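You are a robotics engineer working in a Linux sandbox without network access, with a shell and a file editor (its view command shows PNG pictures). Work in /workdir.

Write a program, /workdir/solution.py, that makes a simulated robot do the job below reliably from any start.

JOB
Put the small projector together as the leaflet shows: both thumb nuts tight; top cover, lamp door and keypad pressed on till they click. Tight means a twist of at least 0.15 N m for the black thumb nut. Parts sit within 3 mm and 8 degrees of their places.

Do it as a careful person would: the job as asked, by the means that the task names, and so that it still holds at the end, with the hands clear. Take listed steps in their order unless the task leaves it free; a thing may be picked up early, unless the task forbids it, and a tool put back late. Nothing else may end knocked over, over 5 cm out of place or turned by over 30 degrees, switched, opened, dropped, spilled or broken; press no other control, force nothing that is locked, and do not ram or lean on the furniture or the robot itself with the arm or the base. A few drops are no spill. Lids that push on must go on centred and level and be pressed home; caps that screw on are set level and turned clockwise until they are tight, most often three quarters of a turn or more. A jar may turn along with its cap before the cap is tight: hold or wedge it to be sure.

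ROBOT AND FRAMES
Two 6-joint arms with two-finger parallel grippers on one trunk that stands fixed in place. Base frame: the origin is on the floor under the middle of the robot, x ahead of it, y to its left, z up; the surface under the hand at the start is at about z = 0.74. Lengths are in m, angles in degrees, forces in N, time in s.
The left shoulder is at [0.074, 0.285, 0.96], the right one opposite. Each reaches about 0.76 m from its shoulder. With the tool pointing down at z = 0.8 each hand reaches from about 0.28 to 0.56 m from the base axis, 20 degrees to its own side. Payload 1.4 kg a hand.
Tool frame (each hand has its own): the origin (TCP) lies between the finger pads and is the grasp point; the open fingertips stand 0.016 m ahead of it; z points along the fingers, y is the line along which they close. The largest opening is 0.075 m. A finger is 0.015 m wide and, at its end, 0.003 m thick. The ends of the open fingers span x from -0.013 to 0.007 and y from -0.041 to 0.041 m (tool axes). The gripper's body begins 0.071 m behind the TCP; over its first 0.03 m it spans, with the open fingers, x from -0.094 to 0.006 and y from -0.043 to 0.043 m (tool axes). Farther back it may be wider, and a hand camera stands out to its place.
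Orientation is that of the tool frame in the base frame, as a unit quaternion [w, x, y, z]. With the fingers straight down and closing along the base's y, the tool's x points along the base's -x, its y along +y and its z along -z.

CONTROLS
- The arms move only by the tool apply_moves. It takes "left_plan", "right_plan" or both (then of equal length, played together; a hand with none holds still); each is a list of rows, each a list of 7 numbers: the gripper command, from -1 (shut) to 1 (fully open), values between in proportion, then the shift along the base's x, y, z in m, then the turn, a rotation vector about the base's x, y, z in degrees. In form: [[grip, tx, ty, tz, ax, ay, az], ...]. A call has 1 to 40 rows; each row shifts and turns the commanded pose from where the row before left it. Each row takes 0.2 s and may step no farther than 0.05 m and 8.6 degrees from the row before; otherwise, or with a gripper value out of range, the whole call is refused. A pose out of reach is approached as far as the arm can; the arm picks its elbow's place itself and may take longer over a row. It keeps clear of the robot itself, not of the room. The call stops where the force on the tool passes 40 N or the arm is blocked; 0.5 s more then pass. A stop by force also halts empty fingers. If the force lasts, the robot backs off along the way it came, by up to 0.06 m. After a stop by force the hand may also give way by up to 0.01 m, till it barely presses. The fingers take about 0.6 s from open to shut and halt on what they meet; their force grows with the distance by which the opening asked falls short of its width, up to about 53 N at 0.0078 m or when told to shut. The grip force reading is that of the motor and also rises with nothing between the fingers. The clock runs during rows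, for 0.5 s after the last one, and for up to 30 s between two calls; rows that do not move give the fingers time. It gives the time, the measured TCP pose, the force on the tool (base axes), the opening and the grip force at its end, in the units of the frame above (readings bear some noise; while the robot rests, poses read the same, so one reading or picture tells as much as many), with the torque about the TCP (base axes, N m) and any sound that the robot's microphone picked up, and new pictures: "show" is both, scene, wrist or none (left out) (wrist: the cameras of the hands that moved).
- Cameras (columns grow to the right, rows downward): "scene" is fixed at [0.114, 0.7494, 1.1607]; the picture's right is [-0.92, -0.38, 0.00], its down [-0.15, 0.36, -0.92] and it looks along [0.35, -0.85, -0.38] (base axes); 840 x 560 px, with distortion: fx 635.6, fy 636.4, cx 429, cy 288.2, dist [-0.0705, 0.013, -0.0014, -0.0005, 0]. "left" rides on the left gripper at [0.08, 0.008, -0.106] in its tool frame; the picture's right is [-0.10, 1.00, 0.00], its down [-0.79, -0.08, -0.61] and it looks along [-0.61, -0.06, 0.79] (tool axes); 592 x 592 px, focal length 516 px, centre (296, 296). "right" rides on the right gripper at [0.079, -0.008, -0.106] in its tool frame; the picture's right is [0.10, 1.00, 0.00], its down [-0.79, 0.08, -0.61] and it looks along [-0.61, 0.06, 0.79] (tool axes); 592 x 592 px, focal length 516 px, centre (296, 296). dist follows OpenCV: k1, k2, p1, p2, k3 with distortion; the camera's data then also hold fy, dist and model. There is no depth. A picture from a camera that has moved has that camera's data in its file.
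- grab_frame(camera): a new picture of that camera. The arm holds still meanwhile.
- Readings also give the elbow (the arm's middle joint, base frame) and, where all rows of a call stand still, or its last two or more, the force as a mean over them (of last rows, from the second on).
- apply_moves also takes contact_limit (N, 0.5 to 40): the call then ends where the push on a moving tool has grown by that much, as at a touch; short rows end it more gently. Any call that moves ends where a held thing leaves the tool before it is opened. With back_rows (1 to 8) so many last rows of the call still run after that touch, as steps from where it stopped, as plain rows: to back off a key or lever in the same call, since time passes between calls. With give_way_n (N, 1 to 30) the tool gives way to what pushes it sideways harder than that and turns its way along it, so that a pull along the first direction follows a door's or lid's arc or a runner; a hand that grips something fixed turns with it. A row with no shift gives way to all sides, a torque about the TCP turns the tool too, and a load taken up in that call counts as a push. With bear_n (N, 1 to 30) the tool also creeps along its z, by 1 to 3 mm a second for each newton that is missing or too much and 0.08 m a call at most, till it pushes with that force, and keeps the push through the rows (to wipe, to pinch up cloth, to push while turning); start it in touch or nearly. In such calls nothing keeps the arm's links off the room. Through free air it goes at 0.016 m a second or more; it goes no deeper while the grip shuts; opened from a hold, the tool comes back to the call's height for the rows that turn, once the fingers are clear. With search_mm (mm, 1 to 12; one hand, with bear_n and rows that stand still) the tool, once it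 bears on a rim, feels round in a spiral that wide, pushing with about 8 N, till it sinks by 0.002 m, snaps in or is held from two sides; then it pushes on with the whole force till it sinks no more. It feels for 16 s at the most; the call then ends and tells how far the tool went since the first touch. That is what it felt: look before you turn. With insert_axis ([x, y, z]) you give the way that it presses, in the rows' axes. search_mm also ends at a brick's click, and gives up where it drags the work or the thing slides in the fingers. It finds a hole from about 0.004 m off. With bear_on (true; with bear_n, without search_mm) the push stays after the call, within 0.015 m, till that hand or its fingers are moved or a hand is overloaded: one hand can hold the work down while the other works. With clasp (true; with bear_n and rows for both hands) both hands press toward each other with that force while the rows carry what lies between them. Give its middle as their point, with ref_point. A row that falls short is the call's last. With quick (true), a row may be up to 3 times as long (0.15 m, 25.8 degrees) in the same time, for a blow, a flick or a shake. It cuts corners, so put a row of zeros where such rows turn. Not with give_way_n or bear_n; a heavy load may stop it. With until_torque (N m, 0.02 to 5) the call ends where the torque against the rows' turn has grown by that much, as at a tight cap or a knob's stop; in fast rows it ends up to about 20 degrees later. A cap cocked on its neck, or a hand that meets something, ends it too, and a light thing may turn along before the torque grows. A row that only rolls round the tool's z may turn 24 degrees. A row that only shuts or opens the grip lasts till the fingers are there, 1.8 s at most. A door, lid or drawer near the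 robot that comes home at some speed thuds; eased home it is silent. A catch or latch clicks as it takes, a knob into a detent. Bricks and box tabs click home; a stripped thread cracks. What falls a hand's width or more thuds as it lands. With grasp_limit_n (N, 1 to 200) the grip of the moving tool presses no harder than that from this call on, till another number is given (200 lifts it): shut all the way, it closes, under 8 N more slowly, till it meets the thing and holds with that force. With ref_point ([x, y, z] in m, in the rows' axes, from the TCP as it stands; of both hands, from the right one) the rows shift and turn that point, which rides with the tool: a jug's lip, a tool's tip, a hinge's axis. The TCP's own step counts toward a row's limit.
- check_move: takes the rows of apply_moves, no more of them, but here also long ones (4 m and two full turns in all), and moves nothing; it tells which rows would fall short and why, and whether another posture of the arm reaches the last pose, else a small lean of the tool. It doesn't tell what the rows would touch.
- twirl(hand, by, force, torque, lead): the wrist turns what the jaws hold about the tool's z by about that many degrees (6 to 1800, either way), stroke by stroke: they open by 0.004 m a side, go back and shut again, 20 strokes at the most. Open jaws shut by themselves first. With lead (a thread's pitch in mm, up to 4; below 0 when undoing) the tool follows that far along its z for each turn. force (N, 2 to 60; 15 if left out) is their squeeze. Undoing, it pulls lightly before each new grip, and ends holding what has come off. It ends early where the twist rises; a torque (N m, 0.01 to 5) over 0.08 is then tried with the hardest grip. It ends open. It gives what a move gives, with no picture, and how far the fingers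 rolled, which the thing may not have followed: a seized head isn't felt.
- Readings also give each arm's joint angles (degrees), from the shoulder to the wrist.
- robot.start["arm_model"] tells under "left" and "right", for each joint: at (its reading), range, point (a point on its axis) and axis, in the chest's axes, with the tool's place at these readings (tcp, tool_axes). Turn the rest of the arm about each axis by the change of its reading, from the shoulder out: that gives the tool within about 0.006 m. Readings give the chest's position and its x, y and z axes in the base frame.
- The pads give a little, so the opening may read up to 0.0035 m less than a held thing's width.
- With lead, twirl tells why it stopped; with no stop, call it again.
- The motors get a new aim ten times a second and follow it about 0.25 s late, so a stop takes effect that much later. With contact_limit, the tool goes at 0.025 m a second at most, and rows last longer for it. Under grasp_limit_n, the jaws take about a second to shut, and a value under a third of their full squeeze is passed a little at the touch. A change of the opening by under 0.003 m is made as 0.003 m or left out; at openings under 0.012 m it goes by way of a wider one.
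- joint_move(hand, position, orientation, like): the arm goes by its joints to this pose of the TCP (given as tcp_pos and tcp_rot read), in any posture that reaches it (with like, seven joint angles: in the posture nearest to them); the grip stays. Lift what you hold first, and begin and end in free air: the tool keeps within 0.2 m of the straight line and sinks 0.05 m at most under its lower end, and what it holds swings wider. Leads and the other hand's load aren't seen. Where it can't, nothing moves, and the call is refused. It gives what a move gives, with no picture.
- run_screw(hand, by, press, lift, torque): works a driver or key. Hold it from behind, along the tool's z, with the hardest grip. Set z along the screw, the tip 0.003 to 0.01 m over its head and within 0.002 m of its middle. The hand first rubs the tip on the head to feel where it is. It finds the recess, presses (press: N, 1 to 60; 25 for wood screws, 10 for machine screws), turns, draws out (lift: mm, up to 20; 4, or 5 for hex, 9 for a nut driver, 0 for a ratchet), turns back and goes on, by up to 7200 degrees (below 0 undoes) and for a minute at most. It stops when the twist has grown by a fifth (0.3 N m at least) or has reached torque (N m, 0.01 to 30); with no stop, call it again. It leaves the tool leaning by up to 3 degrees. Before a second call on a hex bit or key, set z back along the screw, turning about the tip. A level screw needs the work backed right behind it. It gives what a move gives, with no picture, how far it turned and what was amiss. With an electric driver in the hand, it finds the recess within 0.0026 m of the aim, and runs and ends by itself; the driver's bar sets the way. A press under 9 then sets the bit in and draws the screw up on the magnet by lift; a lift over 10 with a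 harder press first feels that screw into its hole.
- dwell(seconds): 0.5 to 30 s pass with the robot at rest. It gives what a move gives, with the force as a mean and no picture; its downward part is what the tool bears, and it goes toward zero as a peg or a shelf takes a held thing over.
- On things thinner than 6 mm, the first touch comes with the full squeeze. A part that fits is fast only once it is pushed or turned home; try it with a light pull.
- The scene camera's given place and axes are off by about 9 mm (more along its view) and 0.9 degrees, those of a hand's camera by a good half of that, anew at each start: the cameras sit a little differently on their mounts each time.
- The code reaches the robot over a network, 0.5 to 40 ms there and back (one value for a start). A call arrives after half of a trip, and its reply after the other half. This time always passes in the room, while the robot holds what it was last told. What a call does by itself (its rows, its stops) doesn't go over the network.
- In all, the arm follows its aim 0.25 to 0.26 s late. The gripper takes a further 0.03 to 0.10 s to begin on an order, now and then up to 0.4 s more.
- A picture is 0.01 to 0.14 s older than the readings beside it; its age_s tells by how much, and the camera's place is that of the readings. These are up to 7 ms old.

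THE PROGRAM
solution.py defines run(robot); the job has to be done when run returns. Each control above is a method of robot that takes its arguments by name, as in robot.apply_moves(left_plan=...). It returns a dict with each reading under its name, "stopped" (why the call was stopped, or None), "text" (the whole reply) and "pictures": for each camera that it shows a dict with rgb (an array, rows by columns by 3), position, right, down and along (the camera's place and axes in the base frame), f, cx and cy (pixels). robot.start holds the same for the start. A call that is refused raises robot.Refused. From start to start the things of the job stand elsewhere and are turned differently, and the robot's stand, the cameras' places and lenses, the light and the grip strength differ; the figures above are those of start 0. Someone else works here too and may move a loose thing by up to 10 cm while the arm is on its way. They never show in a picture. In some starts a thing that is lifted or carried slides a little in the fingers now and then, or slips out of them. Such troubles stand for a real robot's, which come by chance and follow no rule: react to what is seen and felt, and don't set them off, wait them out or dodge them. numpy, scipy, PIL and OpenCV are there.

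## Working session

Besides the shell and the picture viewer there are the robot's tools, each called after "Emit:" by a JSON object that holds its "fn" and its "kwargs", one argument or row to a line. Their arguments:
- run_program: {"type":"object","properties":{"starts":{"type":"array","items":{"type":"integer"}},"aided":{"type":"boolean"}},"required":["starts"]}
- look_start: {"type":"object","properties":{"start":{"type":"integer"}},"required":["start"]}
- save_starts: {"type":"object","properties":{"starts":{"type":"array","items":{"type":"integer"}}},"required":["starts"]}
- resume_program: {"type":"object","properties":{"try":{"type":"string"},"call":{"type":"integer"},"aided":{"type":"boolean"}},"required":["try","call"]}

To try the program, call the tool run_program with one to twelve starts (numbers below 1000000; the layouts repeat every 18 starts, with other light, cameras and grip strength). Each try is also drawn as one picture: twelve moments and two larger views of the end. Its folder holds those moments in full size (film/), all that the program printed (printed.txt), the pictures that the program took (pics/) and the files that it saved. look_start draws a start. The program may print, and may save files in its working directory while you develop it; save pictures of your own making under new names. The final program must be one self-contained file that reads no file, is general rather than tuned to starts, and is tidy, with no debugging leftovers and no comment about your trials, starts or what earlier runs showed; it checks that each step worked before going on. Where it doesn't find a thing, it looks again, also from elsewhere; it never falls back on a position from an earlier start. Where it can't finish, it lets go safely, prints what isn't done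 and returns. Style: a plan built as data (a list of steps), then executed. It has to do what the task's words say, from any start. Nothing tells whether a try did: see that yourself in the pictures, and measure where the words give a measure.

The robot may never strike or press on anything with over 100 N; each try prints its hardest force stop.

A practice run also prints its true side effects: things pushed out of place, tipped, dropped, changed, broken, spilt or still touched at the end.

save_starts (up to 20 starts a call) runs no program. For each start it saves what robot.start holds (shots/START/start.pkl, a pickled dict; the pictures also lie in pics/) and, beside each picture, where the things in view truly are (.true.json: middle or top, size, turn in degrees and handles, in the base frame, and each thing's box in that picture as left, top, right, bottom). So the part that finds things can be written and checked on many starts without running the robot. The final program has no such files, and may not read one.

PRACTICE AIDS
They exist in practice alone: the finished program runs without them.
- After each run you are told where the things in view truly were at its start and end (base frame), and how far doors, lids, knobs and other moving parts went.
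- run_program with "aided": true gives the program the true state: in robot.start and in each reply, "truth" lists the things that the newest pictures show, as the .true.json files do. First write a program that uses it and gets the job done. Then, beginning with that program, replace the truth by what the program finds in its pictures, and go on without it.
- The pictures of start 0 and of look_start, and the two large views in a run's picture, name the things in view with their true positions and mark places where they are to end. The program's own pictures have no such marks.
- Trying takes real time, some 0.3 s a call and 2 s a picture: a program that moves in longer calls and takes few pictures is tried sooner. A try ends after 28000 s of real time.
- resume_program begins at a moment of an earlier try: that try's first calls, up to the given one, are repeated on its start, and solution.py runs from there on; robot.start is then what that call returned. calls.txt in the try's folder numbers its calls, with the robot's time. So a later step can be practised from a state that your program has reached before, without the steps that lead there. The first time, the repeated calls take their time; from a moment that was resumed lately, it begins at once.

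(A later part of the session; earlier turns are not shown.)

```bash
cd /workdir && cat src/e_find.py src/i_scout.py src/k_run.py
```

```text
# ---------------------------------------------------- finding things by their looks

# the turns by which a part may come to rest: the slim ones tip over easily, and some only get so by a fall
SLIM = {"fan": [rx(90), rx(-90)], **{kind: [rx(90)] for kind in ("wheel", "filter", "speaker", "ballast", "spacer")}}
LYING = {**SLIM, "nut": [rx(90), rx(64.5)], "blower": [rx(90)], "lamp": [rx(90), ry(90)], "optics": [rx(-90), ry(90), ry(-90)]}
FALLEN = {"door": [rx(155)], **{kind: [ry(90)] for kind in ("filter", "speaker", "ballast")},
          **{kind: [rx(180)] for kind in ("nut", "blower", "mains", "video", "keypad")}}
INNER, RING = 96, 48


@functools.cache
def stances(kind):
    """The poses in which a thing may rest with its middle over the origin, upright first."""
    poses = []
    for R in (np.eye(3), *LYING.get(kind, ()), *FALLEN.get(kind, ())):
        corners = KINDS[kind].shape.corners @ R.T
        middle = (corners.min(0) + corners.max(0)) / 2
        poses.append(pose((-middle[0], -middle[1], -corners[:, 2].min() * bool(poses)), R))
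    return poses


def stance_of(kind, T):
    return max(stances(kind), key=lambda rest: rest[2, :3] @ T[2, :3])


def at_rest(kind, T):
    """The pose near T in which a thing rests flat on the bench."""
    rest = stance_of(kind, T)
    moved = T @ inv(rest)
    return flat(*moved[:2, 3], BENCH, yaw_of(moved)) @ rest


def shades(rgb):
    """Colours as a brightness, two tints, and the leeway of the tints."""
    r, g, b = np.moveaxis(rgb, -1, 0)
    light = (r + g + b) / 3
    red, blue = (r - g) / (light + 40), (b - g) / (light + 40)
    return np.array([np.log(light + 40), red, blue, 0.085 + 0.35 * np.maximum(np.abs(red), np.abs(blue))])


def alike(found, due):
    """How well shades agree with those that are due."""
    off = ((found[0] - due[0]) / 0.3) ** 2 + ((found[1] - due[1]) ** 2 + (found[2] - due[2]) ** 2) / due[3] ** 2
    return 1 / (1 + off / 2) ** 2


def evenly(items, count):
    return items[np.linspace(0, len(items) - 1, count).astype(int)]


@functools.cache
def sketches(kind, shape, stance, elevation):
    """A thing as seen from -x at each of some yaws: the yaws, points on it and round it, and its shades."""
    rest = stances(kind)[stance]
    period = 360 // KINDS[kind].symmetry if abs(rest[2, 2]) > 0.99 else 180 if kind in SLIM else 360
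    yaws = np.arange(0, period, 10 if length(KINDS[kind].size) > 0.1 else 15)
    R = ry(elevation) @ np.array([[0, 0, 1], [-1, 0, 0], [0, -1, 0]])
    camera = pose(carry(rest, KINDS[kind].middle) - R[:, 2] * (0.35 + length(KINDS[kind].size)), R)
    points, colours = [], []
    for yaw in yaws:
        T = flat(0, 0, 0, yaw) @ rest
        seen = carry(inv(camera) @ T, shape.corners)
        spots = seen[:, :2] / seen[:, 2:]
        step = np.sqrt(np.ptp(spots, axis=0).prod() / 500)
        grid = np.stack(np.meshgrid(*(np.arange(a - 4 * step, b + 4 * step, step) for a, b in zip(spots.min(0), spots.max(0)))), -1)
        rays, depth = grid.reshape(-1, 2), np.full(grid[..., 0].size, 9.0)
        faces = shape.cast(inv(camera) @ T, rays, depth)
        away = cv2.distanceTransform((faces < 0).reshape(grid.shape[:2]).astype(np.uint8), cv2.DIST_L2, 3).ravel()
        inner, ring = evenly(np.flatnonzero(away == 0), INNER), evenly(np.flatnonzero((away > 1.5) & (away < 3.5)), RING)
        nearest = np.r_[inner, inner[np.linalg.norm(rays[ring, None] - rays[inner], axis=2).argmin(1)]]
        points.append(carry(camera, np.c_[rays[np.r_[inner, ring]], np.ones(len(nearest))] * depth[nearest, None]))
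        colours.append(lit(shape, T, faces[nearest], rays[nearest], camera))
    return yaws, np.moveaxis(points, -1, 0).astype(np.float32), shades(np.array(colours)).astype(np.float32)


class Finder:
    """Rates poses of things by the colours that a view has on them and round them."""

    def __init__(self, view, hidden, where, bare, level=BENCH):
        self.view, self.level = view, level
        shown = ~hidden
        shown[[0, -1]], shown[:, [0, -1]] = False, False
        self.layers = np.array([*shades(cv2.GaussianBlur(view.rgb, (0, 0), 1.3))[:3], bare, shown], np.float32).reshape(5, -1)
        self.seeds = (cv2.blur(bare, (5, 5)) < 0.6) & shown & where

    def rate(self, places, headings, points, colours):
        """Scores of sketches, given by their points and shades, at places and turned by headings."""
        c, s = (f(np.radians(headings)).astype(np.float32)[..., None] for f in (np.cos, np.sin))
        x, y, z = points
        px, py, pz = np.moveaxis((places - self.view.camera[:3, 3]).astype(np.float32)[..., None, :], -1, 0)
        x, y, z = px + c * x - s * y, py + s * x + c * y, pz + z
        u, v, w = (a * x + b * y + d * z for a, b, d in self.view.camera[:3, :3].T.astype(np.float32))
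        scale = np.float32(self.view.f) / np.maximum(w, np.float32(0.01))
        column, row = (np.clip(a * scale + np.float32(middle + 0.5), 0, size - 1).astype(np.int32)
                       for a, middle, size in zip((u, v), self.view.centre, self.view.size))
        *found, bare, shown = self.layers.take(row * self.view.size[0] + column, 1)
        agreed, n = alike(found, colours), round(x.shape[-1] * INNER / (INNER + RING))
        inner = ((0.7 * agreed + 0.3 * (1 - bare)) * shown)[..., :n].sum(-1) / (shown[..., :n].sum(-1) + 1e-3)
        ring = (np.maximum(bare, 0.7 * (1 - agreed)) * shown)[..., n:].sum(-1) / (shown[..., n:].sum(-1) + 1e-3)
        share = shown.mean(-1)
        return inner * (0.3 + 0.7 * ring) * np.clip(0.55 + 0.6 * share, 0, 1) * (share > 0.35)

    def sightings(self, kind, shape, stance, least=0.42):
        """The likeliest poses of a thing in this stance, with their scores."""
        view, rest, size = self.view, stances(kind)[stance], KINDS[kind].size
        spacing = np.clip(size[:2].min() / 7, 0.003, 0.03)
        every = max(2, int(spacing * view.f / 1.3 / (view.camera[2, 3] - BENCH)))
        pixels = np.argwhere(self.seeds[::every, ::every])[:, ::-1] * every
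        places = view.on_level(pixels, self.level + carry(rest, KINDS[kind].middle)[2])
        sight = places - view.camera[:3, 3]
        headings = np.degrees(np.arctan2(sight[:, 1], sight[:, 0]))
        elevations = np.rint(np.degrees(np.arctan2(-sight[:, 2], np.hypot(sight[:, 0], sight[:, 1]))) / 12).astype(int) * 12
        places[:, 2], rated = self.level, []
        for elevation in np.unique(elevations[elevations > 0]).tolist():
            k = np.flatnonzero(elevations == elevation)
            yaws, points, colours = sketches(kind, shape, stance, elevation)
            rough = self.rate(places[k, None], headings[k, None], points[..., 4::8], colours[..., 4::8])
            i, j = np.unravel_index(np.argsort(-rough, axis=None)[:400], rough.shape)
            scores = self.rate(places[k[i]], headings[k[i]], points[:, j], colours[:, j])
            rated += [(score, a, yaws[b], points[:, b], colours[:, b]) for score, a, b in zip(scores, k[i], j) if score > 0.8 * least]
        rated.sort(key=lambda item: -item[0])
        found = []
        while rated and len(found) < (10 if size.max() > 0.1 else 5):
            _, k, yaw, points, colours = rated[0]
            place, heading = places[k], headings[k]
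            rated = [item for item in rated if length(places[item[1]] - place) > 0.4 * size[:2].max()
                     or abs(wrap(item[2] - yaw, 360 / KINDS[kind].symmetry)) > 40]
            for step in (1, 1, 0.5, 0.5, 0.25):
                moves = (np.indices((3, 3, 3)).reshape(3, -1).T - 1) * step
                tried = place + moves * (spacing, spacing, 0), heading + moves[:, 2] * 4
                scores = self.rate(*tried, points, colours)
                place, heading = (values[scores.argmax()] for values in tried)
            found.append((float(scores.max()), flat(*place, heading + yaw) @ rest))
        return [item for item in found if item[0] > least]


def as_expected(view, scene):
    """For each pixel, how much it looks as the scene or the bare bench should."""
    rows, columns = np.indices(view.size[::-1])[:, ::2, ::2]
    due = view.draw(np.c_[columns.ravel(), rows.ravel()], scene)[3].reshape(*rows.shape, 3)
    agreed = cv2.dilate(alike(shades(view.rgb[::2, ::2]), shades(due)).astype(np.float32), disc(1))
    return np.maximum(view.bare, cv2.resize(np.minimum(1, 1.6 * agreed), view.size))


def perches(view, kind, T, relief):
    """A pose moved along the line of sight till the thing rests on what is under it: level, and tipped each way."""
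    body, middle = box_points(KINDS[kind].shape, 0.004), carry(T, KINDS[kind].middle)
    sight = (middle - view.camera[:3, 3]) / (view.camera[2, 3] - middle[2])
    for R in [np.eye(3)] + [turn(rz(angle)[:, 0] * 22) for angle in range(0, 360, 60)]:
        tipped = pose(middle - R @ middle, R) @ T
        for P in (shifted(tipped, sight * depth) for depth in np.arange(-0.05, 0.04, 0.003)):
            points = carry(P, body)
            if np.mean(points[:, 2] < relief.layers[0][relief.cells(points)]) > 0.04:
                break
        yield P


def pixels_over(view, shape, T):
    """A grid of pixels over a thing, also beyond the picture, and which of them the hand leaves free."""
    spots = view.project(carry(T, shape.corners))
    step = max(1.0, np.sqrt(np.ptp(spots, axis=0).prod() / 2500))
    pixels = np.stack(np.meshgrid(*(np.arange(a, b, step) for a, b in zip(spots.min(0), spots.max(0)))), -1).reshape(-1, 2)
    column, row = np.clip(np.rint(pixels), 0, np.array(view.size) - 1).astype(int).T
    return pixels, view.inside(pixels) & ~view.hidden[row, column], shades(view.rgb[row, column]), step


def resemblance(view, shape, T, others):
    """How well the picture has a thing's colours at T, how well those of the scene without it, and how much would show."""
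    pixels, free, found, _ = pixels_over(view, shape, T)
    _, thing, _, colour = view.draw(pixels, [(shape, T), *others])
    shown = free & (thing == 0)
    agreed = [alike(found, shades(due))[shown].sum() / max(1, shown.sum()) for due in (colour, view.draw(pixels, others)[3])]
    return *agreed, shown.sum() / max(1, np.sum(view.draw(pixels, [(shape, T)])[1] == 0))


def stands_free(view, shape, T, others):
    """What share of a thing's surroundings in the picture is bench or holder."""
    taken = view.hidden | view.cover([(shape, T), *others], 3)
    ring = view.cover([(shape, T)], 12) & ~taken
    found = shades(view.rgb[ring])
    ground = np.maximum(view.bare[ring], alike(found, shades(np.array(HOLDER_GREY, float))))
    return (np.sum(ground > 0.4) + 1) / (len(ground) + 1)


def preference(view, shape, A, B, others):
    """How clearly the picture favours a thing's pose A over B, judged where the two would look different."""
    pixels, free, found, step = pixels_over(view, shape, A)
    (_, one, _, first), (_, other, _, second) = (view.draw(pixels, [(shape, T), *others]) for T in (A, B))
    telling = free & (one <= 0) & (other <= 0) & (np.abs(first - second).max(1) > 45)
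    return np.sum((alike(found, shades(first)) - alike(found, shades(second)))[telling]) / (telling.sum() + 120 / step ** 2)


# ---------------------------------------------------------------- looking

IN_HAND = np.array([0.6, 0.3, 0.6, 0.4, 0.8, 0.4])
TUMBLED = np.array([12, 12, 12, 20, 20, 15])


def overlap(*pair):
    """Whether two things would take up the same room."""
    small, large = sorted(pair, key=lambda thing: length(thing.kind.size))
    points = carry(inv(large.T) @ small.T, small.kind.middle + (box_points(small.shape, 0.01) - small.kind.middle) * 0.7)
    inside = np.all((points > large.shape.low - (0, 0, 0.02)) & (points < large.shape.high), 1)
    return inside.any() and (large.sort != "holder" or small.sort in LARGE)


def first_guess(kind):
    """Spreads of the pose of a thing that has just been found; a small one may stand on the holder."""
    return (40, 40, 0.2, 0.2, 0.2, 12) if kind in LARGE else (40, 40, 5, 3.5, 3.5, 12)


class Scout:
    """The robot at its bench: what it knows of it, and how it finds out more."""

    def __init__(self, robot):
        start = robot.start
        self.world = Map({hand: inv(tool_pose(start, hand)) @ camera_pose(start["pictures"][hand]) for hand in SIDES})
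        self.arms = {hand: Arm(robot, hand, self.world) for hand in SIDES}
        self.bench = Bench(scene_view(start["pictures"]["scene"]))
        self.robot, self.working, self.lookouts = robot, None, {}

    def park(self, arm):
        arm.travel(pose((0.3, 0.55 * arm.side, 0.96), tool_turn(40 * arm.side)), 0.93)

    def use(self, arm):
        """Gives the room over the bench to one arm."""
        if self.working not in (None, arm):
            self.park(self.working)
        self.working = arm

    def in_sight(self, arm):
        return sorted(self.world.in_sight(self.view), key=lambda thing: (thing is not arm.held, -length(thing.kind.size)))

    def see(self, arm, *wanted):
        """Takes a picture and learns from all that it shows; tells whether the wanted things are in it.

        Where something is amiss it looks a second time, and then forgets the things that have gone."""
        world = self.world
        for _ in range(2):
            self.view, seen, gone = view, _, _ = arm.look(), set(), []
            for thing in self.in_sight(arm):
                if thing is arm.held:
                    world.loosen(thing, IN_HAND)
                fit = world.observe(view, thing, thing in wanted)
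                if fit.good:
                    seen.add(thing)
                elif world.has_gone(view, thing, fit):
                    gone.append(thing)
            if seen.issuperset(wanted) and not gone:
                break
            arm.rest()
        for thing in gone:
            thing.forget()
        return seen.issuperset(wanted)

    def confirm(self, arm, confirmed):
        """Adds to a set the things that the last picture shows just where they are taken to be."""
        world, view = self.world, self.view
        for thing in self.in_sight(arm):
            if thing not in confirmed and thing.known and world.is_sharp(view, thing):
                fit = world.match(view, thing)
                if fit.count >= 30 and fit.surprise < 35 and fit.share >= (0.72 if thing.merit else 0.5) and fit.worst > 0.3:
                    world.learn(view, thing, fit)
                    confirmed.add(thing)
                elif world.has_gone(view, thing, fit):
                    thing.forget()

    def try_out(self, model, T, others):
        """Fits a supposed thing to the last picture; returns it with its merit, which is zero for a poor fit."""
        thing = self.world.trial(model, self.world.resting(model.sort, T), first_guess(model.sort))
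        fit = self.world.match(self.view, thing, T, others=scene_of(others))
        if fit.count >= 40 and fit.share > 0.68 and fit.surprise < 25:
            agreed, without, shown = resemblance(self.view, thing.shape, fit.T, scene_of(others))
            free = stands_free(self.view, thing.shape, fit.T, scene_of(t for t in others if t.sort != "holder"))
            merit = fit.share * agreed * fit.count ** 0.2 * min(1.0, free / 0.75)
            merit *= 1.4 if any(gap_between(fit.T, slot)[0] < 0.004 for slot in self.slots_for(model.sort)) else 1.0
            thing.merit = merit * (merit > 1.05 and agreed > without + 0.1 and shown > (0.35 if thing.sort in LARGE else 0.6))
        thing.local = fit.T
        return thing

    def slots_for(self, kind):
        """The poses at which the holder, whichever way round it stands, would have a part of this kind."""
        holder = self.world["holder"]
        if kind not in SLOTS or holder not in self.world.in_sight(self.view):
            return []
        return [holder.T @ flat(0, way * SLOTS[kind] / 1000, FLOOR / 1000) for way in BOTH]

    def candidates(self, finder, model):
        """Poses at which the last picture may show a thing."""
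        lying = LYING.get(model.sort, ()) if model.sort in SLIM or model.last is not None else ()
        count = len(stances(model.sort)) if model.fallen else 1 + len(lying)
        return [T for stance in range(count) for _, T in finder.sightings(model.sort, model.looks, stance)] + self.slots_for(model.sort)

    def rummage(self, thing):
        """Searches the last picture for a part that has come to rest in or on other things, and enters it into the map."""
        world, view, seat = self.world, self.view, SEATS[thing.name]
        scene, poses = scene_of(world.in_sight(view)), []
        if world[seat.host] in world.in_sight(view):
            poses += [raised(world[seat.host].T @ seat.S, height) for height in (0, seat.depth, seat.entry)]
        if thing.searches > 1 and thing.sort not in LARGE:
            finder, relief = Finder(view, view.hidden, view.cover(scene, 20), as_expected(view, scene), BENCH + 0.025), Relief(scene)
            poses += [P for T in self.candidates(finder, thing) for P in perches(view, thing.sort, T, relief)]

        def fitted(T):
            fit = world.match(view, world.trial(thing, T, TUMBLED), T, others=scene)
            agreed, without, shown = resemblance(view, thing.shape, fit.T, scene) if fit.count >= 40 else (0, 0, 0)
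            return fit.share * agreed * fit.count ** 0.2 * (fit.share > 0.4 and agreed > without + 0.1 and shown > 0.35), fit.T

        found = [(0.0, None)] + [fitted(T) for T in poses]
        for keep in (6, 3):
            found += [fitted(T) for merit, T in sorted(found, key=lambda item: -item[0])[:keep] if merit]
        merit, T = max(found, key=lambda item: item[0])
        if merit > 1.0:
            world.put(thing, T, TUMBLED)
            world.learn(view, thing, world.match(view, thing, T))
            thing.merit, thing.grounded = merit, True

    def adopt(self, found, confirmed):
        """Enters a find into the map, as a known thing or in place of weaker claims; returns a set of what it is."""
        world, view = self.world, self.view
        twins = [t for t in world.loose() if t.sort == found.sort]
        turns = (found.T, found.T @ HALF_TURN) if found.sort in TWO_FACED else copies(found.sort, found.T)
        for thing in (t for t in twins if t.known and t not in confirmed):
            fit = world.match(view, thing, min(turns, key=lambda T: gap_between(T, thing.T)[1]))
            if fit.surprise < 35 and fit.share > 0.6:
                break
        else:
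            rivals = [t for t in world.loose() if t.known and overlap(found, t)]
            thing = min(twins, key=lambda t: (t not in rivals, t.merit), default=None)
            if thing is None or any(t.merit * (1.5 if t in confirmed else 1) >= found.merit for t in rivals + [thing]):
                return set()
            for other in rivals + [thing]:
                other.forget()
            world.put(thing, world.resting(found.sort, found.T), first_guess(found.sort))
            thing.grounded = found.sort in LARGE
            fit = world.match(view, thing, found.T)
        world.learn(view, thing, fit)
        thing.merit = max(thing.merit, found.merit)
        return {thing}

    def scan(self, arm):
        """Takes a picture and enters into the map whatever it shows; returns the things that it is taken to show."""
        world, confirmed = self.world, set()
        self.view = view = arm.look()
        self.confirm(arm, confirmed)
        settled = {t for t in world.known(*confirmed)
                   if t.parent is not None or t.sightings > 1 and t.merit > 1.5 and world.is_sharp(view, t)}
        models = {t.sort: t for t in world.loose() if t not in settled and not (t in confirmed and t.merit > 1.5)}
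        sure = confirmed | settled.intersection(world.in_sight(view))
        hidden = view.hidden | view.cover(scene_of(t for t in sure if t.sort != "holder"), 2)
        pixels = np.indices(view.size[::-1])[::-1].reshape(2, -1).T
        on_bench = self.bench.possible[self.bench.cells(view.on_level(pixels, BENCH + 0.02))] > 0
        finder = Finder(view, hidden, on_bench.reshape(hidden.shape), view.bare)
        for large in (True, False):
            before = view.camera
            found = [self.try_out(model, T, sure) for model in models.values()
                     if (model.sort in LARGE) == large for T in self.candidates(finder, model)]
            for thing in sorted((thing for thing in found if thing.merit), key=lambda thing: -thing.merit):
                thing = self.try_out(thing, view.camera @ inv(before) @ thing.T, sure)
                if thing.merit:
                    sure = {t for t in sure | self.adopt(thing, sure | settled) if t.known}
        confirmed |= sure - settled
        self.confirm(arm, confirmed)
        for thing in self.missing():
            if not thing.known and thing.last is not None and thing.name in SEATS:
                self.rummage(thing)
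        return [thing for thing in confirmed | sure if thing.known]

    def missing(self):
        return [thing for thing in self.world.loose() if not thing.certain]

    def search(self, interest, done):
        """Looks wherever there is most of interest, till the gain that is left says it is done; returns the views."""
        bench, views = self.bench, []
        interest = (interest * bench.possible)[bench.COARSE].ravel()
        costs = {arm: spots.costs.copy() for arm, spots in self.lookouts.items() if arm.held is None or arm.held.sort not in LARGE}
        for _ in range(32):
            puzzling = [thing for thing in self.missing() if thing.known]
            options = [(*self.lookouts[arm].best(arm.T, interest, puzzling, costs[arm]), arm) for arm in costs]
            index, gain, arm = max(options, key=lambda option: option[1] * (1.0 if option[2] is self.working else 0.45))
            if done(gain):
                break
            self.use(arm)
            arm.travel(self.lookouts[arm].poses[index], 0.92)
            costs[arm][index] += 10
            shown = scene_of(thing for thing in self.scan(arm) if thing.certain and thing.sort != "holder")
            odd = bench.as_shown(self.view, self.view.hidden | (self.view.bare > 0.5) | self.view.cover(shown, 10))[0]
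            odd = cv2.dilate(cv2.morphologyEx(odd, cv2.MORPH_OPEN, disc(1)), disc(5))[bench.COARSE].ravel()
            interest = interest * (1 - np.where(odd, 0.6, 0.95) * self.lookouts[arm].shown_from(arm.T))
            views.append(self.view.without_colours())
        self.ground_all()
        return views

    def ground_all(self):
        for thing in self.world.known():
            if not thing.grounded and self.world["holder"].known:
                self.world.ground(thing)
                thing.grounded = True

    def chart(self, views):
        """Notes where these views show the bare bench, and where the leaflet stands."""
        scene = scene_of(self.world.known())
        for view in views:
            view.camera = view.eye.camera(view.read)
            self.bench.note(view, scene)
        self.bench.votes += self.bench.covered(scene)
        self.world.put(self.world["leaflet"], self.bench.leaflet_pose(scene), np.zeros(6))

    def survey(self):
        """Gets to know the hands, the bench and all that is on it."""
        for arm in self.arms.values():
            self.park(arm)
        for arm in self.arms.values():
            self.lookouts[arm] = Lookouts(arm, arm.find_fingers(), self.bench.places)
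        self.chart(self.search(self.bench.promise, lambda gain: gain < 12 and not self.missing()))
        return True

    def find(self, wanted):
        """Looks for a thing and for any other that has gone: first about where they were, and then all over the bench."""
        for _ in range(8):
            due = [thing for thing in self.missing() if thing.searches < (3 if thing is wanted and not thing.known else 1)]
            if not due:
                break
            thing = min(due, key=lambda thing: thing is wanted)
            thing.searches += 1
            if thing.searches > 1:
                self.bench.possible = cv2.dilate(self.bench.possible, np.ones((1, 51), np.uint8))
            if thing.sort == "case":
                thing.looks = Shape(self.world.whole(thing))
            near = np.zeros(self.bench.SIZE) if thing.last is None else np.sum((self.bench.points - thing.last[:2]) ** 2, -1)
            self.search(np.exp(-near / 0.09 ** 2) + 0.02, lambda gain: thing.certain)
        if not wanted.known:
            raise Impossible(f"the {wanted.kind.title} is nowhere to be seen")

    def check_spot(self, thing, T):
        """Looks to make sure that the bench is bare where a thing is to stand."""
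        spot = self.bench.covered([(thing.shape, T)])
        if not self.bench.is_free(spot, self.search(spot, lambda gain: gain < 2), scene_of(self.world.known())):
            raise Trouble(f"something is in the way of the {thing.kind.title}")


# ---------------------------------------------------------------- the plan

Step = collections.namedtuple("Step", "words action parts")
ATTEMPTS = 20

PLAN = [
    Step("find all the parts", Job.survey, ()),
    Step("set the bottom case where the hands can work in it", Job.place_case, ()),
    Step("fit the colour wheel", Job.fit, ("wheel",)),
    Step("fit the optical unit", Job.fit, ("optics",)),
    Step("fit the exhaust fan", Job.fit, ("fan",)),
    Step("fit the lamp", Job.fit, ("lamp",)),
    Step("fit the blower", Job.fit, ("blower",)),
    Step("fit the ballast card", Job.fit, ("ballast",)),
    Step("fit the mains board", Job.fit, ("mains",)),
    Step("fit the filter", Job.fit, ("filter",)),
    Step("fit the loudspeaker", Job.fit, ("speaker",)),
    Step("put on the first spacer", Job.fit, ("spacer 1",)),
    Step("put on the second spacer", Job.fit, ("spacer 2",)),
    Step("put on the video board", Job.fit, ("video",)),
    Step("put on the first thumb nut", Job.fit, ("nut 1",)),
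    Step("tighten the first thumb nut", Job.tighten, ("nut 1",)),
    Step("put on the second thumb nut", Job.fit, ("nut 2",)),
    Step("tighten the second thumb nut", Job.tighten, ("nut 2",)),
    Step("put on the top cover", Job.fit, ("cover",)),
    Step("press the top cover home", Job.press, ("cover",)),
    Step("put in the keypad", Job.fit, ("keypad",)),
    Step("press the keypad home", Job.press, ("keypad",)),
    Step("put on the lamp door", Job.fit, ("door",)),
    Step("press the lamp door home", Job.press, ("door",)),
]
LAST_STEP = Step("take the hands clear", Job.stand_clear, ())


def carry_out(job, step):
    """Works at a step till it is seen to be done; returns why it is not, if so."""
    job.shunned, why, trouble = [], "it did not come right", None
    for _ in range(ATTEMPTS):
        try:
            if trouble is not None:
                job.recover(getattr(trouble, "thing", None))
            trouble = None
            if step.action(job, *step.parts):
                return None
        except (Trouble, job.robot.Refused) as error:
            why, trouble = str(error), error
        except Impossible as error:
            return str(error)
    return why


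def run(robot):
    job = Job(robot)
    for index, step in enumerate(PLAN):
        why = carry_out(job, step)
        if why:
            print(f"Could not {step.words}: {why}. Neither this nor the {len(PLAN) - index - 1} steps after it are done.")
            break
    else:
        print("The projector is put together.")
    why = carry_out(job, LAST_STEP)
    if why:
        print(f"Could not {LAST_STEP.words}: {why}.")
```

```bash
cd /workdir && cat src/c_parts.py; cat dev/st.py
```

```text
# ---------------------------------------------- the parts and the gripper (mm)

BOTH = (1, -1)
BLACK, WHITE, FINGER_GREY = (36, 38, 41), (208, 214, 222), (62, 63, 68)
CASE_GREY, HOLDER_GREY = (172, 175, 182), (168, 172, 175)
FEET, FLOOR, BOSS, RIM, POST_TOP, STUD_TOP = 5.0, 8.0, 14.0, 23.8, 31.0, 48.0
BOARD_LEVEL, NUT_LEVEL, COVER_HEIGHT = 38.0, 39.6, 43.0
STUDS = [(-31, 36), (72, 36)]
WALLS = [(105, (72, 75)), ((-105, 14), (-75, -72)), ((56, 105), (-75, -72)), ((-105, -102), 75), ((102, 105), 75)]

# bay: middle, half size of the label, its colour, half size of the part, height of the brackets
BAYS = {
    "wheel": ((-8, -28), (5.5, 16), (55, 58, 60), (4, 22), 12),
    "optics": ((35, -28), (22, 8), (112, 114, 118), (28, 23), 5),
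    "fan": ((-88, -30), (8, 19), (50, 52, 54), (7.5, 25), 12),
    "lamp": ((-46, -34), (17, 8), (215, 115, 70), (23, 23), 5),
    "blower": ((-66, 28), (17, 8), (70, 92, 158), (23, 23), 5),
    "ballast": ((-60, 63), (22, 4), (135, 55, 55), (28, 2.5), 12),
    "mains": ((20, 36), (34, 8), (165, 137, 75), (40, 25), 5),
    "filter": ((88, -28), (6.5, 19), (215, 218, 214), (5, 25), 12),
    "speaker": ((90, 36), (7.5, 12), (95, 77, 62), (6, 18), 12),
}
SLOTS = {"fan": -84, "speaker": -42, "wheel": 0, "ballast": 42, "filter": 84}


def brackets(middle, half, span, colour, trust):
    """Four corner brackets round a part; those of a slim part join into two clips."""
    (x, y), a, b = middle, half[0] + 0.45, half[1] + 0.45
    leg_x, leg_y = (a, 4) if a < 10 else (4, b) if b < 10 else (7, 7)
    solids = []
    for s in BOTH:
        for t in BOTH:
            solids += [box((x + s * a, x + s * (a + 2.9)), (y + t * (b - leg_y), y + t * (b + 2.9)), span, colour, 0.6, trust),
                       box((x + s * (a - leg_x), x + s * (a + 2.9)), (y + t * b, y + t * (b + 2.9)), span, colour, 0.6, trust)]
    return solids


def case_solids(parts=0):
    """The case; its floor gets less light the more parts it holds."""
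    dim, wall = lambda colour: np.multiply(colour, 1 - 0.05 * parts), (FEET + 1, RIM)
    solids = [box(105, 75, (FEET, FLOOR - 0.1), CASE_GREY, trust=0), box(102, 72, (FEET + 1, FLOOR), dim(CASE_GREY), trust=0)]
    solids += [box(x, y, wall, CASE_GREY, 0.5) for x, y in WALLS]
    solids += [box((s * 95, s * 102), (t * 65, t * 72), (FEET + 1, POST_TOP), CASE_GREY, 1.4, 0.5) for s in BOTH for t in BOTH]
    for (x, y), (a, b), colour, half, height in BAYS.values():
        solids.append(box((x - a, x + a), (y - b, y + b), (FLOOR, FLOOR + 0.1), dim(colour)))
        solids += brackets((x, y), half, (FLOOR, FLOOR + height), dim(CASE_GREY) * 0.93, 0.7 - 0.03 * parts)
    for stud in STUDS:
        solids += [rod(stud, 4.2, (FLOOR, BOSS), dim(CASE_GREY), trust=0.3),
                   rod(stud, 2.4, (FLOOR, STUD_TOP), (190, 192, 195), bevel=0.8, trust=0.3, n=10)]
    return solids


def cover_solids():
    top = (COVER_HEIGHT - 3, COVER_HEIGHT)
    strips = [(104.6, (-74.6, -58)), ((-104.6, -72), (-58, -10)), ((-20, 104.6), (-58, -10)), (104.6, (-10, 22)),
              ((-104.6, 8), (22, 48)), ((52, 104.6), (22, 48)), (104.6, (48, 74.6))]
    return ([box(x, y, top, WHITE) for x, y in strips] + [box(x, y, (0, top[0]), WHITE, 0.3) for x, y in WALLS]
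            + [box((14, 56), (-75, -72), (24, top[0]), WHITE, 0.3)])


def holder_solids():
    solids = [box(38, 105, (2.7, FLOOR), HOLDER_GREY, 0.5)]
    for name, y in SLOTS.items():
        solids += brackets((0, y), sorted(BAYS[name][3], reverse=True), (FLOOR, 16), HOLDER_GREY, 0.3)
    return solids


def leaflet_solids():
    """The leaflet leans back on its stand by 30 degrees."""
    return [Solid(*(rectangle((z * 0.577, z * 0.577 + 5), 220, z) for z in (low, low + 26)), (235, 235, 235), trust=0)
            for low in range(0, 260, 26)]


def wheel_solids():
    solids = [box(22, 4, (0, 46), BLACK, 0.4), rod((0, 25), 6, 4.2, (185, 188, 188), 1, trust=0.4)]
    for k, colour in enumerate([(95, 95, 195), (80, 160, 100), (190, 95, 95)] * 2):
        arc = np.radians(60 * k + np.arange(0, 61, 15))
        for s in BOTH:
            sector = [(0, 25), *np.c_[-s * 17 * np.cos(arc), 25 + 17 * np.sin(arc)]]
            solids.append(prism(sector, (s * 3.5, s * 4.1), colour, 1, trust=0.4))
    return solids


def optics_solids():
    solids = [box(28, 23, (0, 34), (116, 122, 130), 0.6), box(20, (-2.7, 21.3), (34, 43), (110, 116, 121), trust=0.2)]
    solids += [rod((0, 19), radius, span, colour, 1, bevel) for radius, span, colour, bevel in (
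        (13, (-23, -35), BLACK, 0), (15, (-35, -44.5), (50, 54, 58), 0), (16.4, (-44.5, -60.4), (54, 58, 63), 1))]
    return solids + [rod((s * 22, -16), 2.8, (34, 35), (165, 170, 175), trust=0.2, n=10) for s in BOTH]


def mains_solids():
    solids = [box(40, 25, (0, 2), (135, 115, 72), 0.2), box(13.7, 5.3, (2, 22.5), (48, 50, 48), 0.3),
              box(10.8, 13, (2, 21.3), (165, 148, 62), 1.8, 0.5)]
    for s in BOTH:
        solids += [rod((s * 27, s * 11), 6.7, (2, 20), (58, 66, 100), bevel=0.5),
                   rod((s * 27, s * 11), 5.7, (19, 20.1), (155, 166, 175), trust=0.5),
                   box((s * 19, s * 35), (-s * 7, -s * 17), (2, 16.8), (120, 124, 126), trust=0.3)]
    return solids


def video_solids():
    solids = [box(60, 22, (0, 1.6), (60, 112, 78), 0.1), box(12, 11.7, (1.6, 16), (24, 27, 27))]
    for s in BOTH:
        solids += [box((s * 18.5, s * 31.5), (s * 3.5, s * 16.5), (1.6, 4), (40, 43, 43)),
                   box((s * 18, s * 36), (-s * 12, -s * 18), (1.6, 7), (185, 190, 172), 0.4, 0.3),
                   rod((s * 51.5, 0), 2.8, (1, 1.65), (50, 72, 90), trust=0.3)]
    return solids


def keypad_solids():
    solids = [box(24.5, 15.5, (4.7, 11), (38, 41, 46), 1.4), box(21.5, 12.5, (0, 4.7), (12, 16, 22)),
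              rod((0, 0), 5, (10, 12), (48, 88, 160))]
    return solids + [box((s * 11, s * 21), (t * 3, t * 11), (10, 12), (122, 128, 138), 0.1) for s in BOTH for t in BOTH]


class Kind:
    """A kind of thing: its title, its model, and how many turns about z leave it looking the same."""

    def __init__(self, title, solids, symmetry):
        self.title, self.shape, self.symmetry = title, Shape(solids, 0.8 if len(solids) < 12 else 1.2), symmetry
        self.size = self.shape.high - self.shape.low
        self.middle = (self.shape.high + self.shape.low) / 2


ROUND = 24
KINDS = {
    "case": Kind("bottom case", case_solids(), 1),
    "cover": Kind("top cover", cover_solids(), 1),
    "holder": Kind("module holder", holder_solids(), 1),
    "leaflet": Kind("leaflet", leaflet_solids(), 1),
    "wheel": Kind("colour wheel", wheel_solids(), 2),
    "optics": Kind("optical unit", optics_solids(), 1),
    "fan": Kind("exhaust fan", [box(25, 7.5, (0, 50), (30, 33, 37), 0.4),
                                rod((0, 25), 8, (0, -7.6), (165, 175, 180), 1, trust=0.1)], 1),
    "lamp": Kind("lamp", [box(23, 23, (0, 35), BLACK, 0.4), box(4, 17, (35, 48), (145, 76, 46), 1),
                          rod((0, 18.6), 14.4, 23.3, (103, 150, 200), 0), box(15, 23.3, (9, 29), (108, 116, 120), trust=0)], 2),
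    "ballast": Kind("ballast card", [box(28, 2.5, (0, 36), (128, 60, 60), 0.4), box(4.2, 6, (9, 32), (145, 150, 162), 0.5, 0.5)]
                    + [box((s * 6.5, s * 20), 6.1, (8.4, 28), (150, 125, 58), 0.6) for s in BOTH], 2),
    "blower": Kind("blower", [box(23, 23, (0, 15.8), (57, 79, 128), 0.5), rod((0, 0), 19, (15, 16), (64, 69, 75)),
                              rod((0, 0), 9.1, (15, 17), (180, 188, 195))], 4),
    "mains": Kind("mains board", mains_solids(), 2),
    "filter": Kind("filter", [box(25, 5, (0, 42), WHITE, 0.4), box(20.7, 5.1, (4, 37.8), (140, 143, 135))], 2),
    "speaker": Kind("loudspeaker", [box(18, 6, (0, 30), (84, 73, 70), 0.5), rod((0, 15.5), 12.1, 6.2, BLACK, 1)], 2),
    "spacer": Kind("spacer", [rod((0, 0), 6, (0, 24), (210, 218, 222)), rod((0, 0), 2.85, (23, 24.05), (113, 115, 115))], ROUND),
    "video": Kind("video board", video_solids(), 2),
    "nut": Kind("thumb nut", [rod((0, 0), 11.4, (8.4, 18), (36, 39, 43)), rod((0, 0), 7.4, (0, 2.6), (24, 27, 31)),
                              rod((0, 0), 6, (2.6, 8.4), (12, 15, 19)), rod((0, 0), 2.6, (-0.05, 18.05), (7, 7, 8))], ROUND),
    "keypad": Kind("keypad", keypad_solids(), 2),
    "door": Kind("lamp door", [box(28.5, 26.5, (6, 8.2), (150, 156, 166), 0.35), box(15.2, 3.4, (8.2, 19), (150, 156, 166), 1, 0.5),
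                               box(25.5, 23.5, (0, 6), (50, 58, 68), trust=0.3)], 2),
}


class Seat:
    """A part's place: what takes it, its pose there, and from what height (mm) on it is guided."""

    def __init__(self, host, spot, z, yaw, entry, depth=0.0):
        self.host, self.S = host, flat(spot[0] / 1000, spot[1] / 1000, z / 1000, yaw)
        self.entry, self.depth, self.shallow = entry / 1000, depth / 1000, entry - depth < 4.5 or host == "cover"
        self.in_case = raised(self.S, RIM / 1000 * (host == "cover"))


SEATS = {name: Seat("case", bay[0], FLOOR, 90 * (bay[3][0] < 10), bay[4]) for name, bay in BAYS.items()}
SEATS.update({f"spacer {k}": Seat("case", stud, BOSS, 0, STUD_TOP - BOSS, 12) for k, stud in enumerate(STUDS, 1)})
SEATS["video"] = Seat("case", np.mean(STUDS, 0), BOARD_LEVEL, 0, STUD_TOP - BOARD_LEVEL)
SEATS.update({f"nut {k}": Seat("case", stud, NUT_LEVEL, 0, STUD_TOP - NUT_LEVEL, 5.6) for k, stud in enumerate(STUDS, 1)})
SEATS["cover"] = Seat("case", (0, 0), RIM, 0, POST_TOP - RIM)
SEATS["keypad"] = Seat("cover", (30, 35), COVER_HEIGHT - 4.7, 0, 4.7)
SEATS["door"] = Seat("cover", (-46, -34), COVER_HEIGHT - 6, 0, 6)

# z, x from, x to, and the y of a finger's inner and outer side beyond half the opening
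FINGER_SECTIONS = [(16, -5, 7, 0, 2.5), (0, -18.7, 7.4, 0.5, 5.3), (-12.5, -29.4, 7.7, 0.9, 7.4),
                   (-30, -44, 8.1, 2, 14.1), (-45.6, -64, 8.5, 3, 20.1), (-64.4, -97, 9, 4.2, 26)]


def gripper_shape(opening, margin=0.0):
    """The fingers and their rail in the tool's frame; with a margin they only serve to hide things."""
    half = opening * 500
    solids = [box((-100, 17), 70, (-80, -68), FINGER_GREY, trust=0)]
    for s in BOTH:
        rings = [rectangle((x0 - margin, x1 + margin), (s * (half + y0 - margin), s * (half + y1 + margin)), z + margin)
                 for z, x0, x1, y0, y1 in FINGER_SECTIONS]
        solids += [Solid(rings[k], rings[k + 1], FINGER_GREY, trust=float(k < 3 and not margin)) for k in range(5)]
    return Shape(solids, 0.6)
# helpers: state('35.37',4) -> job restored offline
exec(open('/workdir/dev/show.py').read().split("if __name__")[0])
import io,zlib
class Dummy:
    Refused=RuntimeError
def state(run,i):
    r,s=run.split('.'); d=pickle.load(open(f'/workdir/runs/{int(r):03d}_start{s}/state{i}.pkl','rb'))
    class Up(pickle.Unpickler):
        def persistent_load(s,p): return Dummy() if p[0]=='robot' else globals()[p[1]] if p[0]=='cls' else KINDS[p[1]] if p[0]=='kind' else KINDS[p[1]].shape
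    j=Up(io.BytesIO(zlib.decompress(d['job']))).load(); b=j.bench
    b.points=b.CORNER+np.moveaxis(np.indices(b.SIZE),0,-1)*b.CELL; b.ground=np.dstack([b.points,np.full(b.SIZE,BENCH)]).reshape(-1,3)
    j.view=next(iter(j.lookouts.values()))
    j.world['case'].shape=Shape(case_solids(min(12,sum(t.fitted for t in j.world.known()))))
    return j
np.set_printoptions(precision=1,suppress=True,linewidth=220)
```

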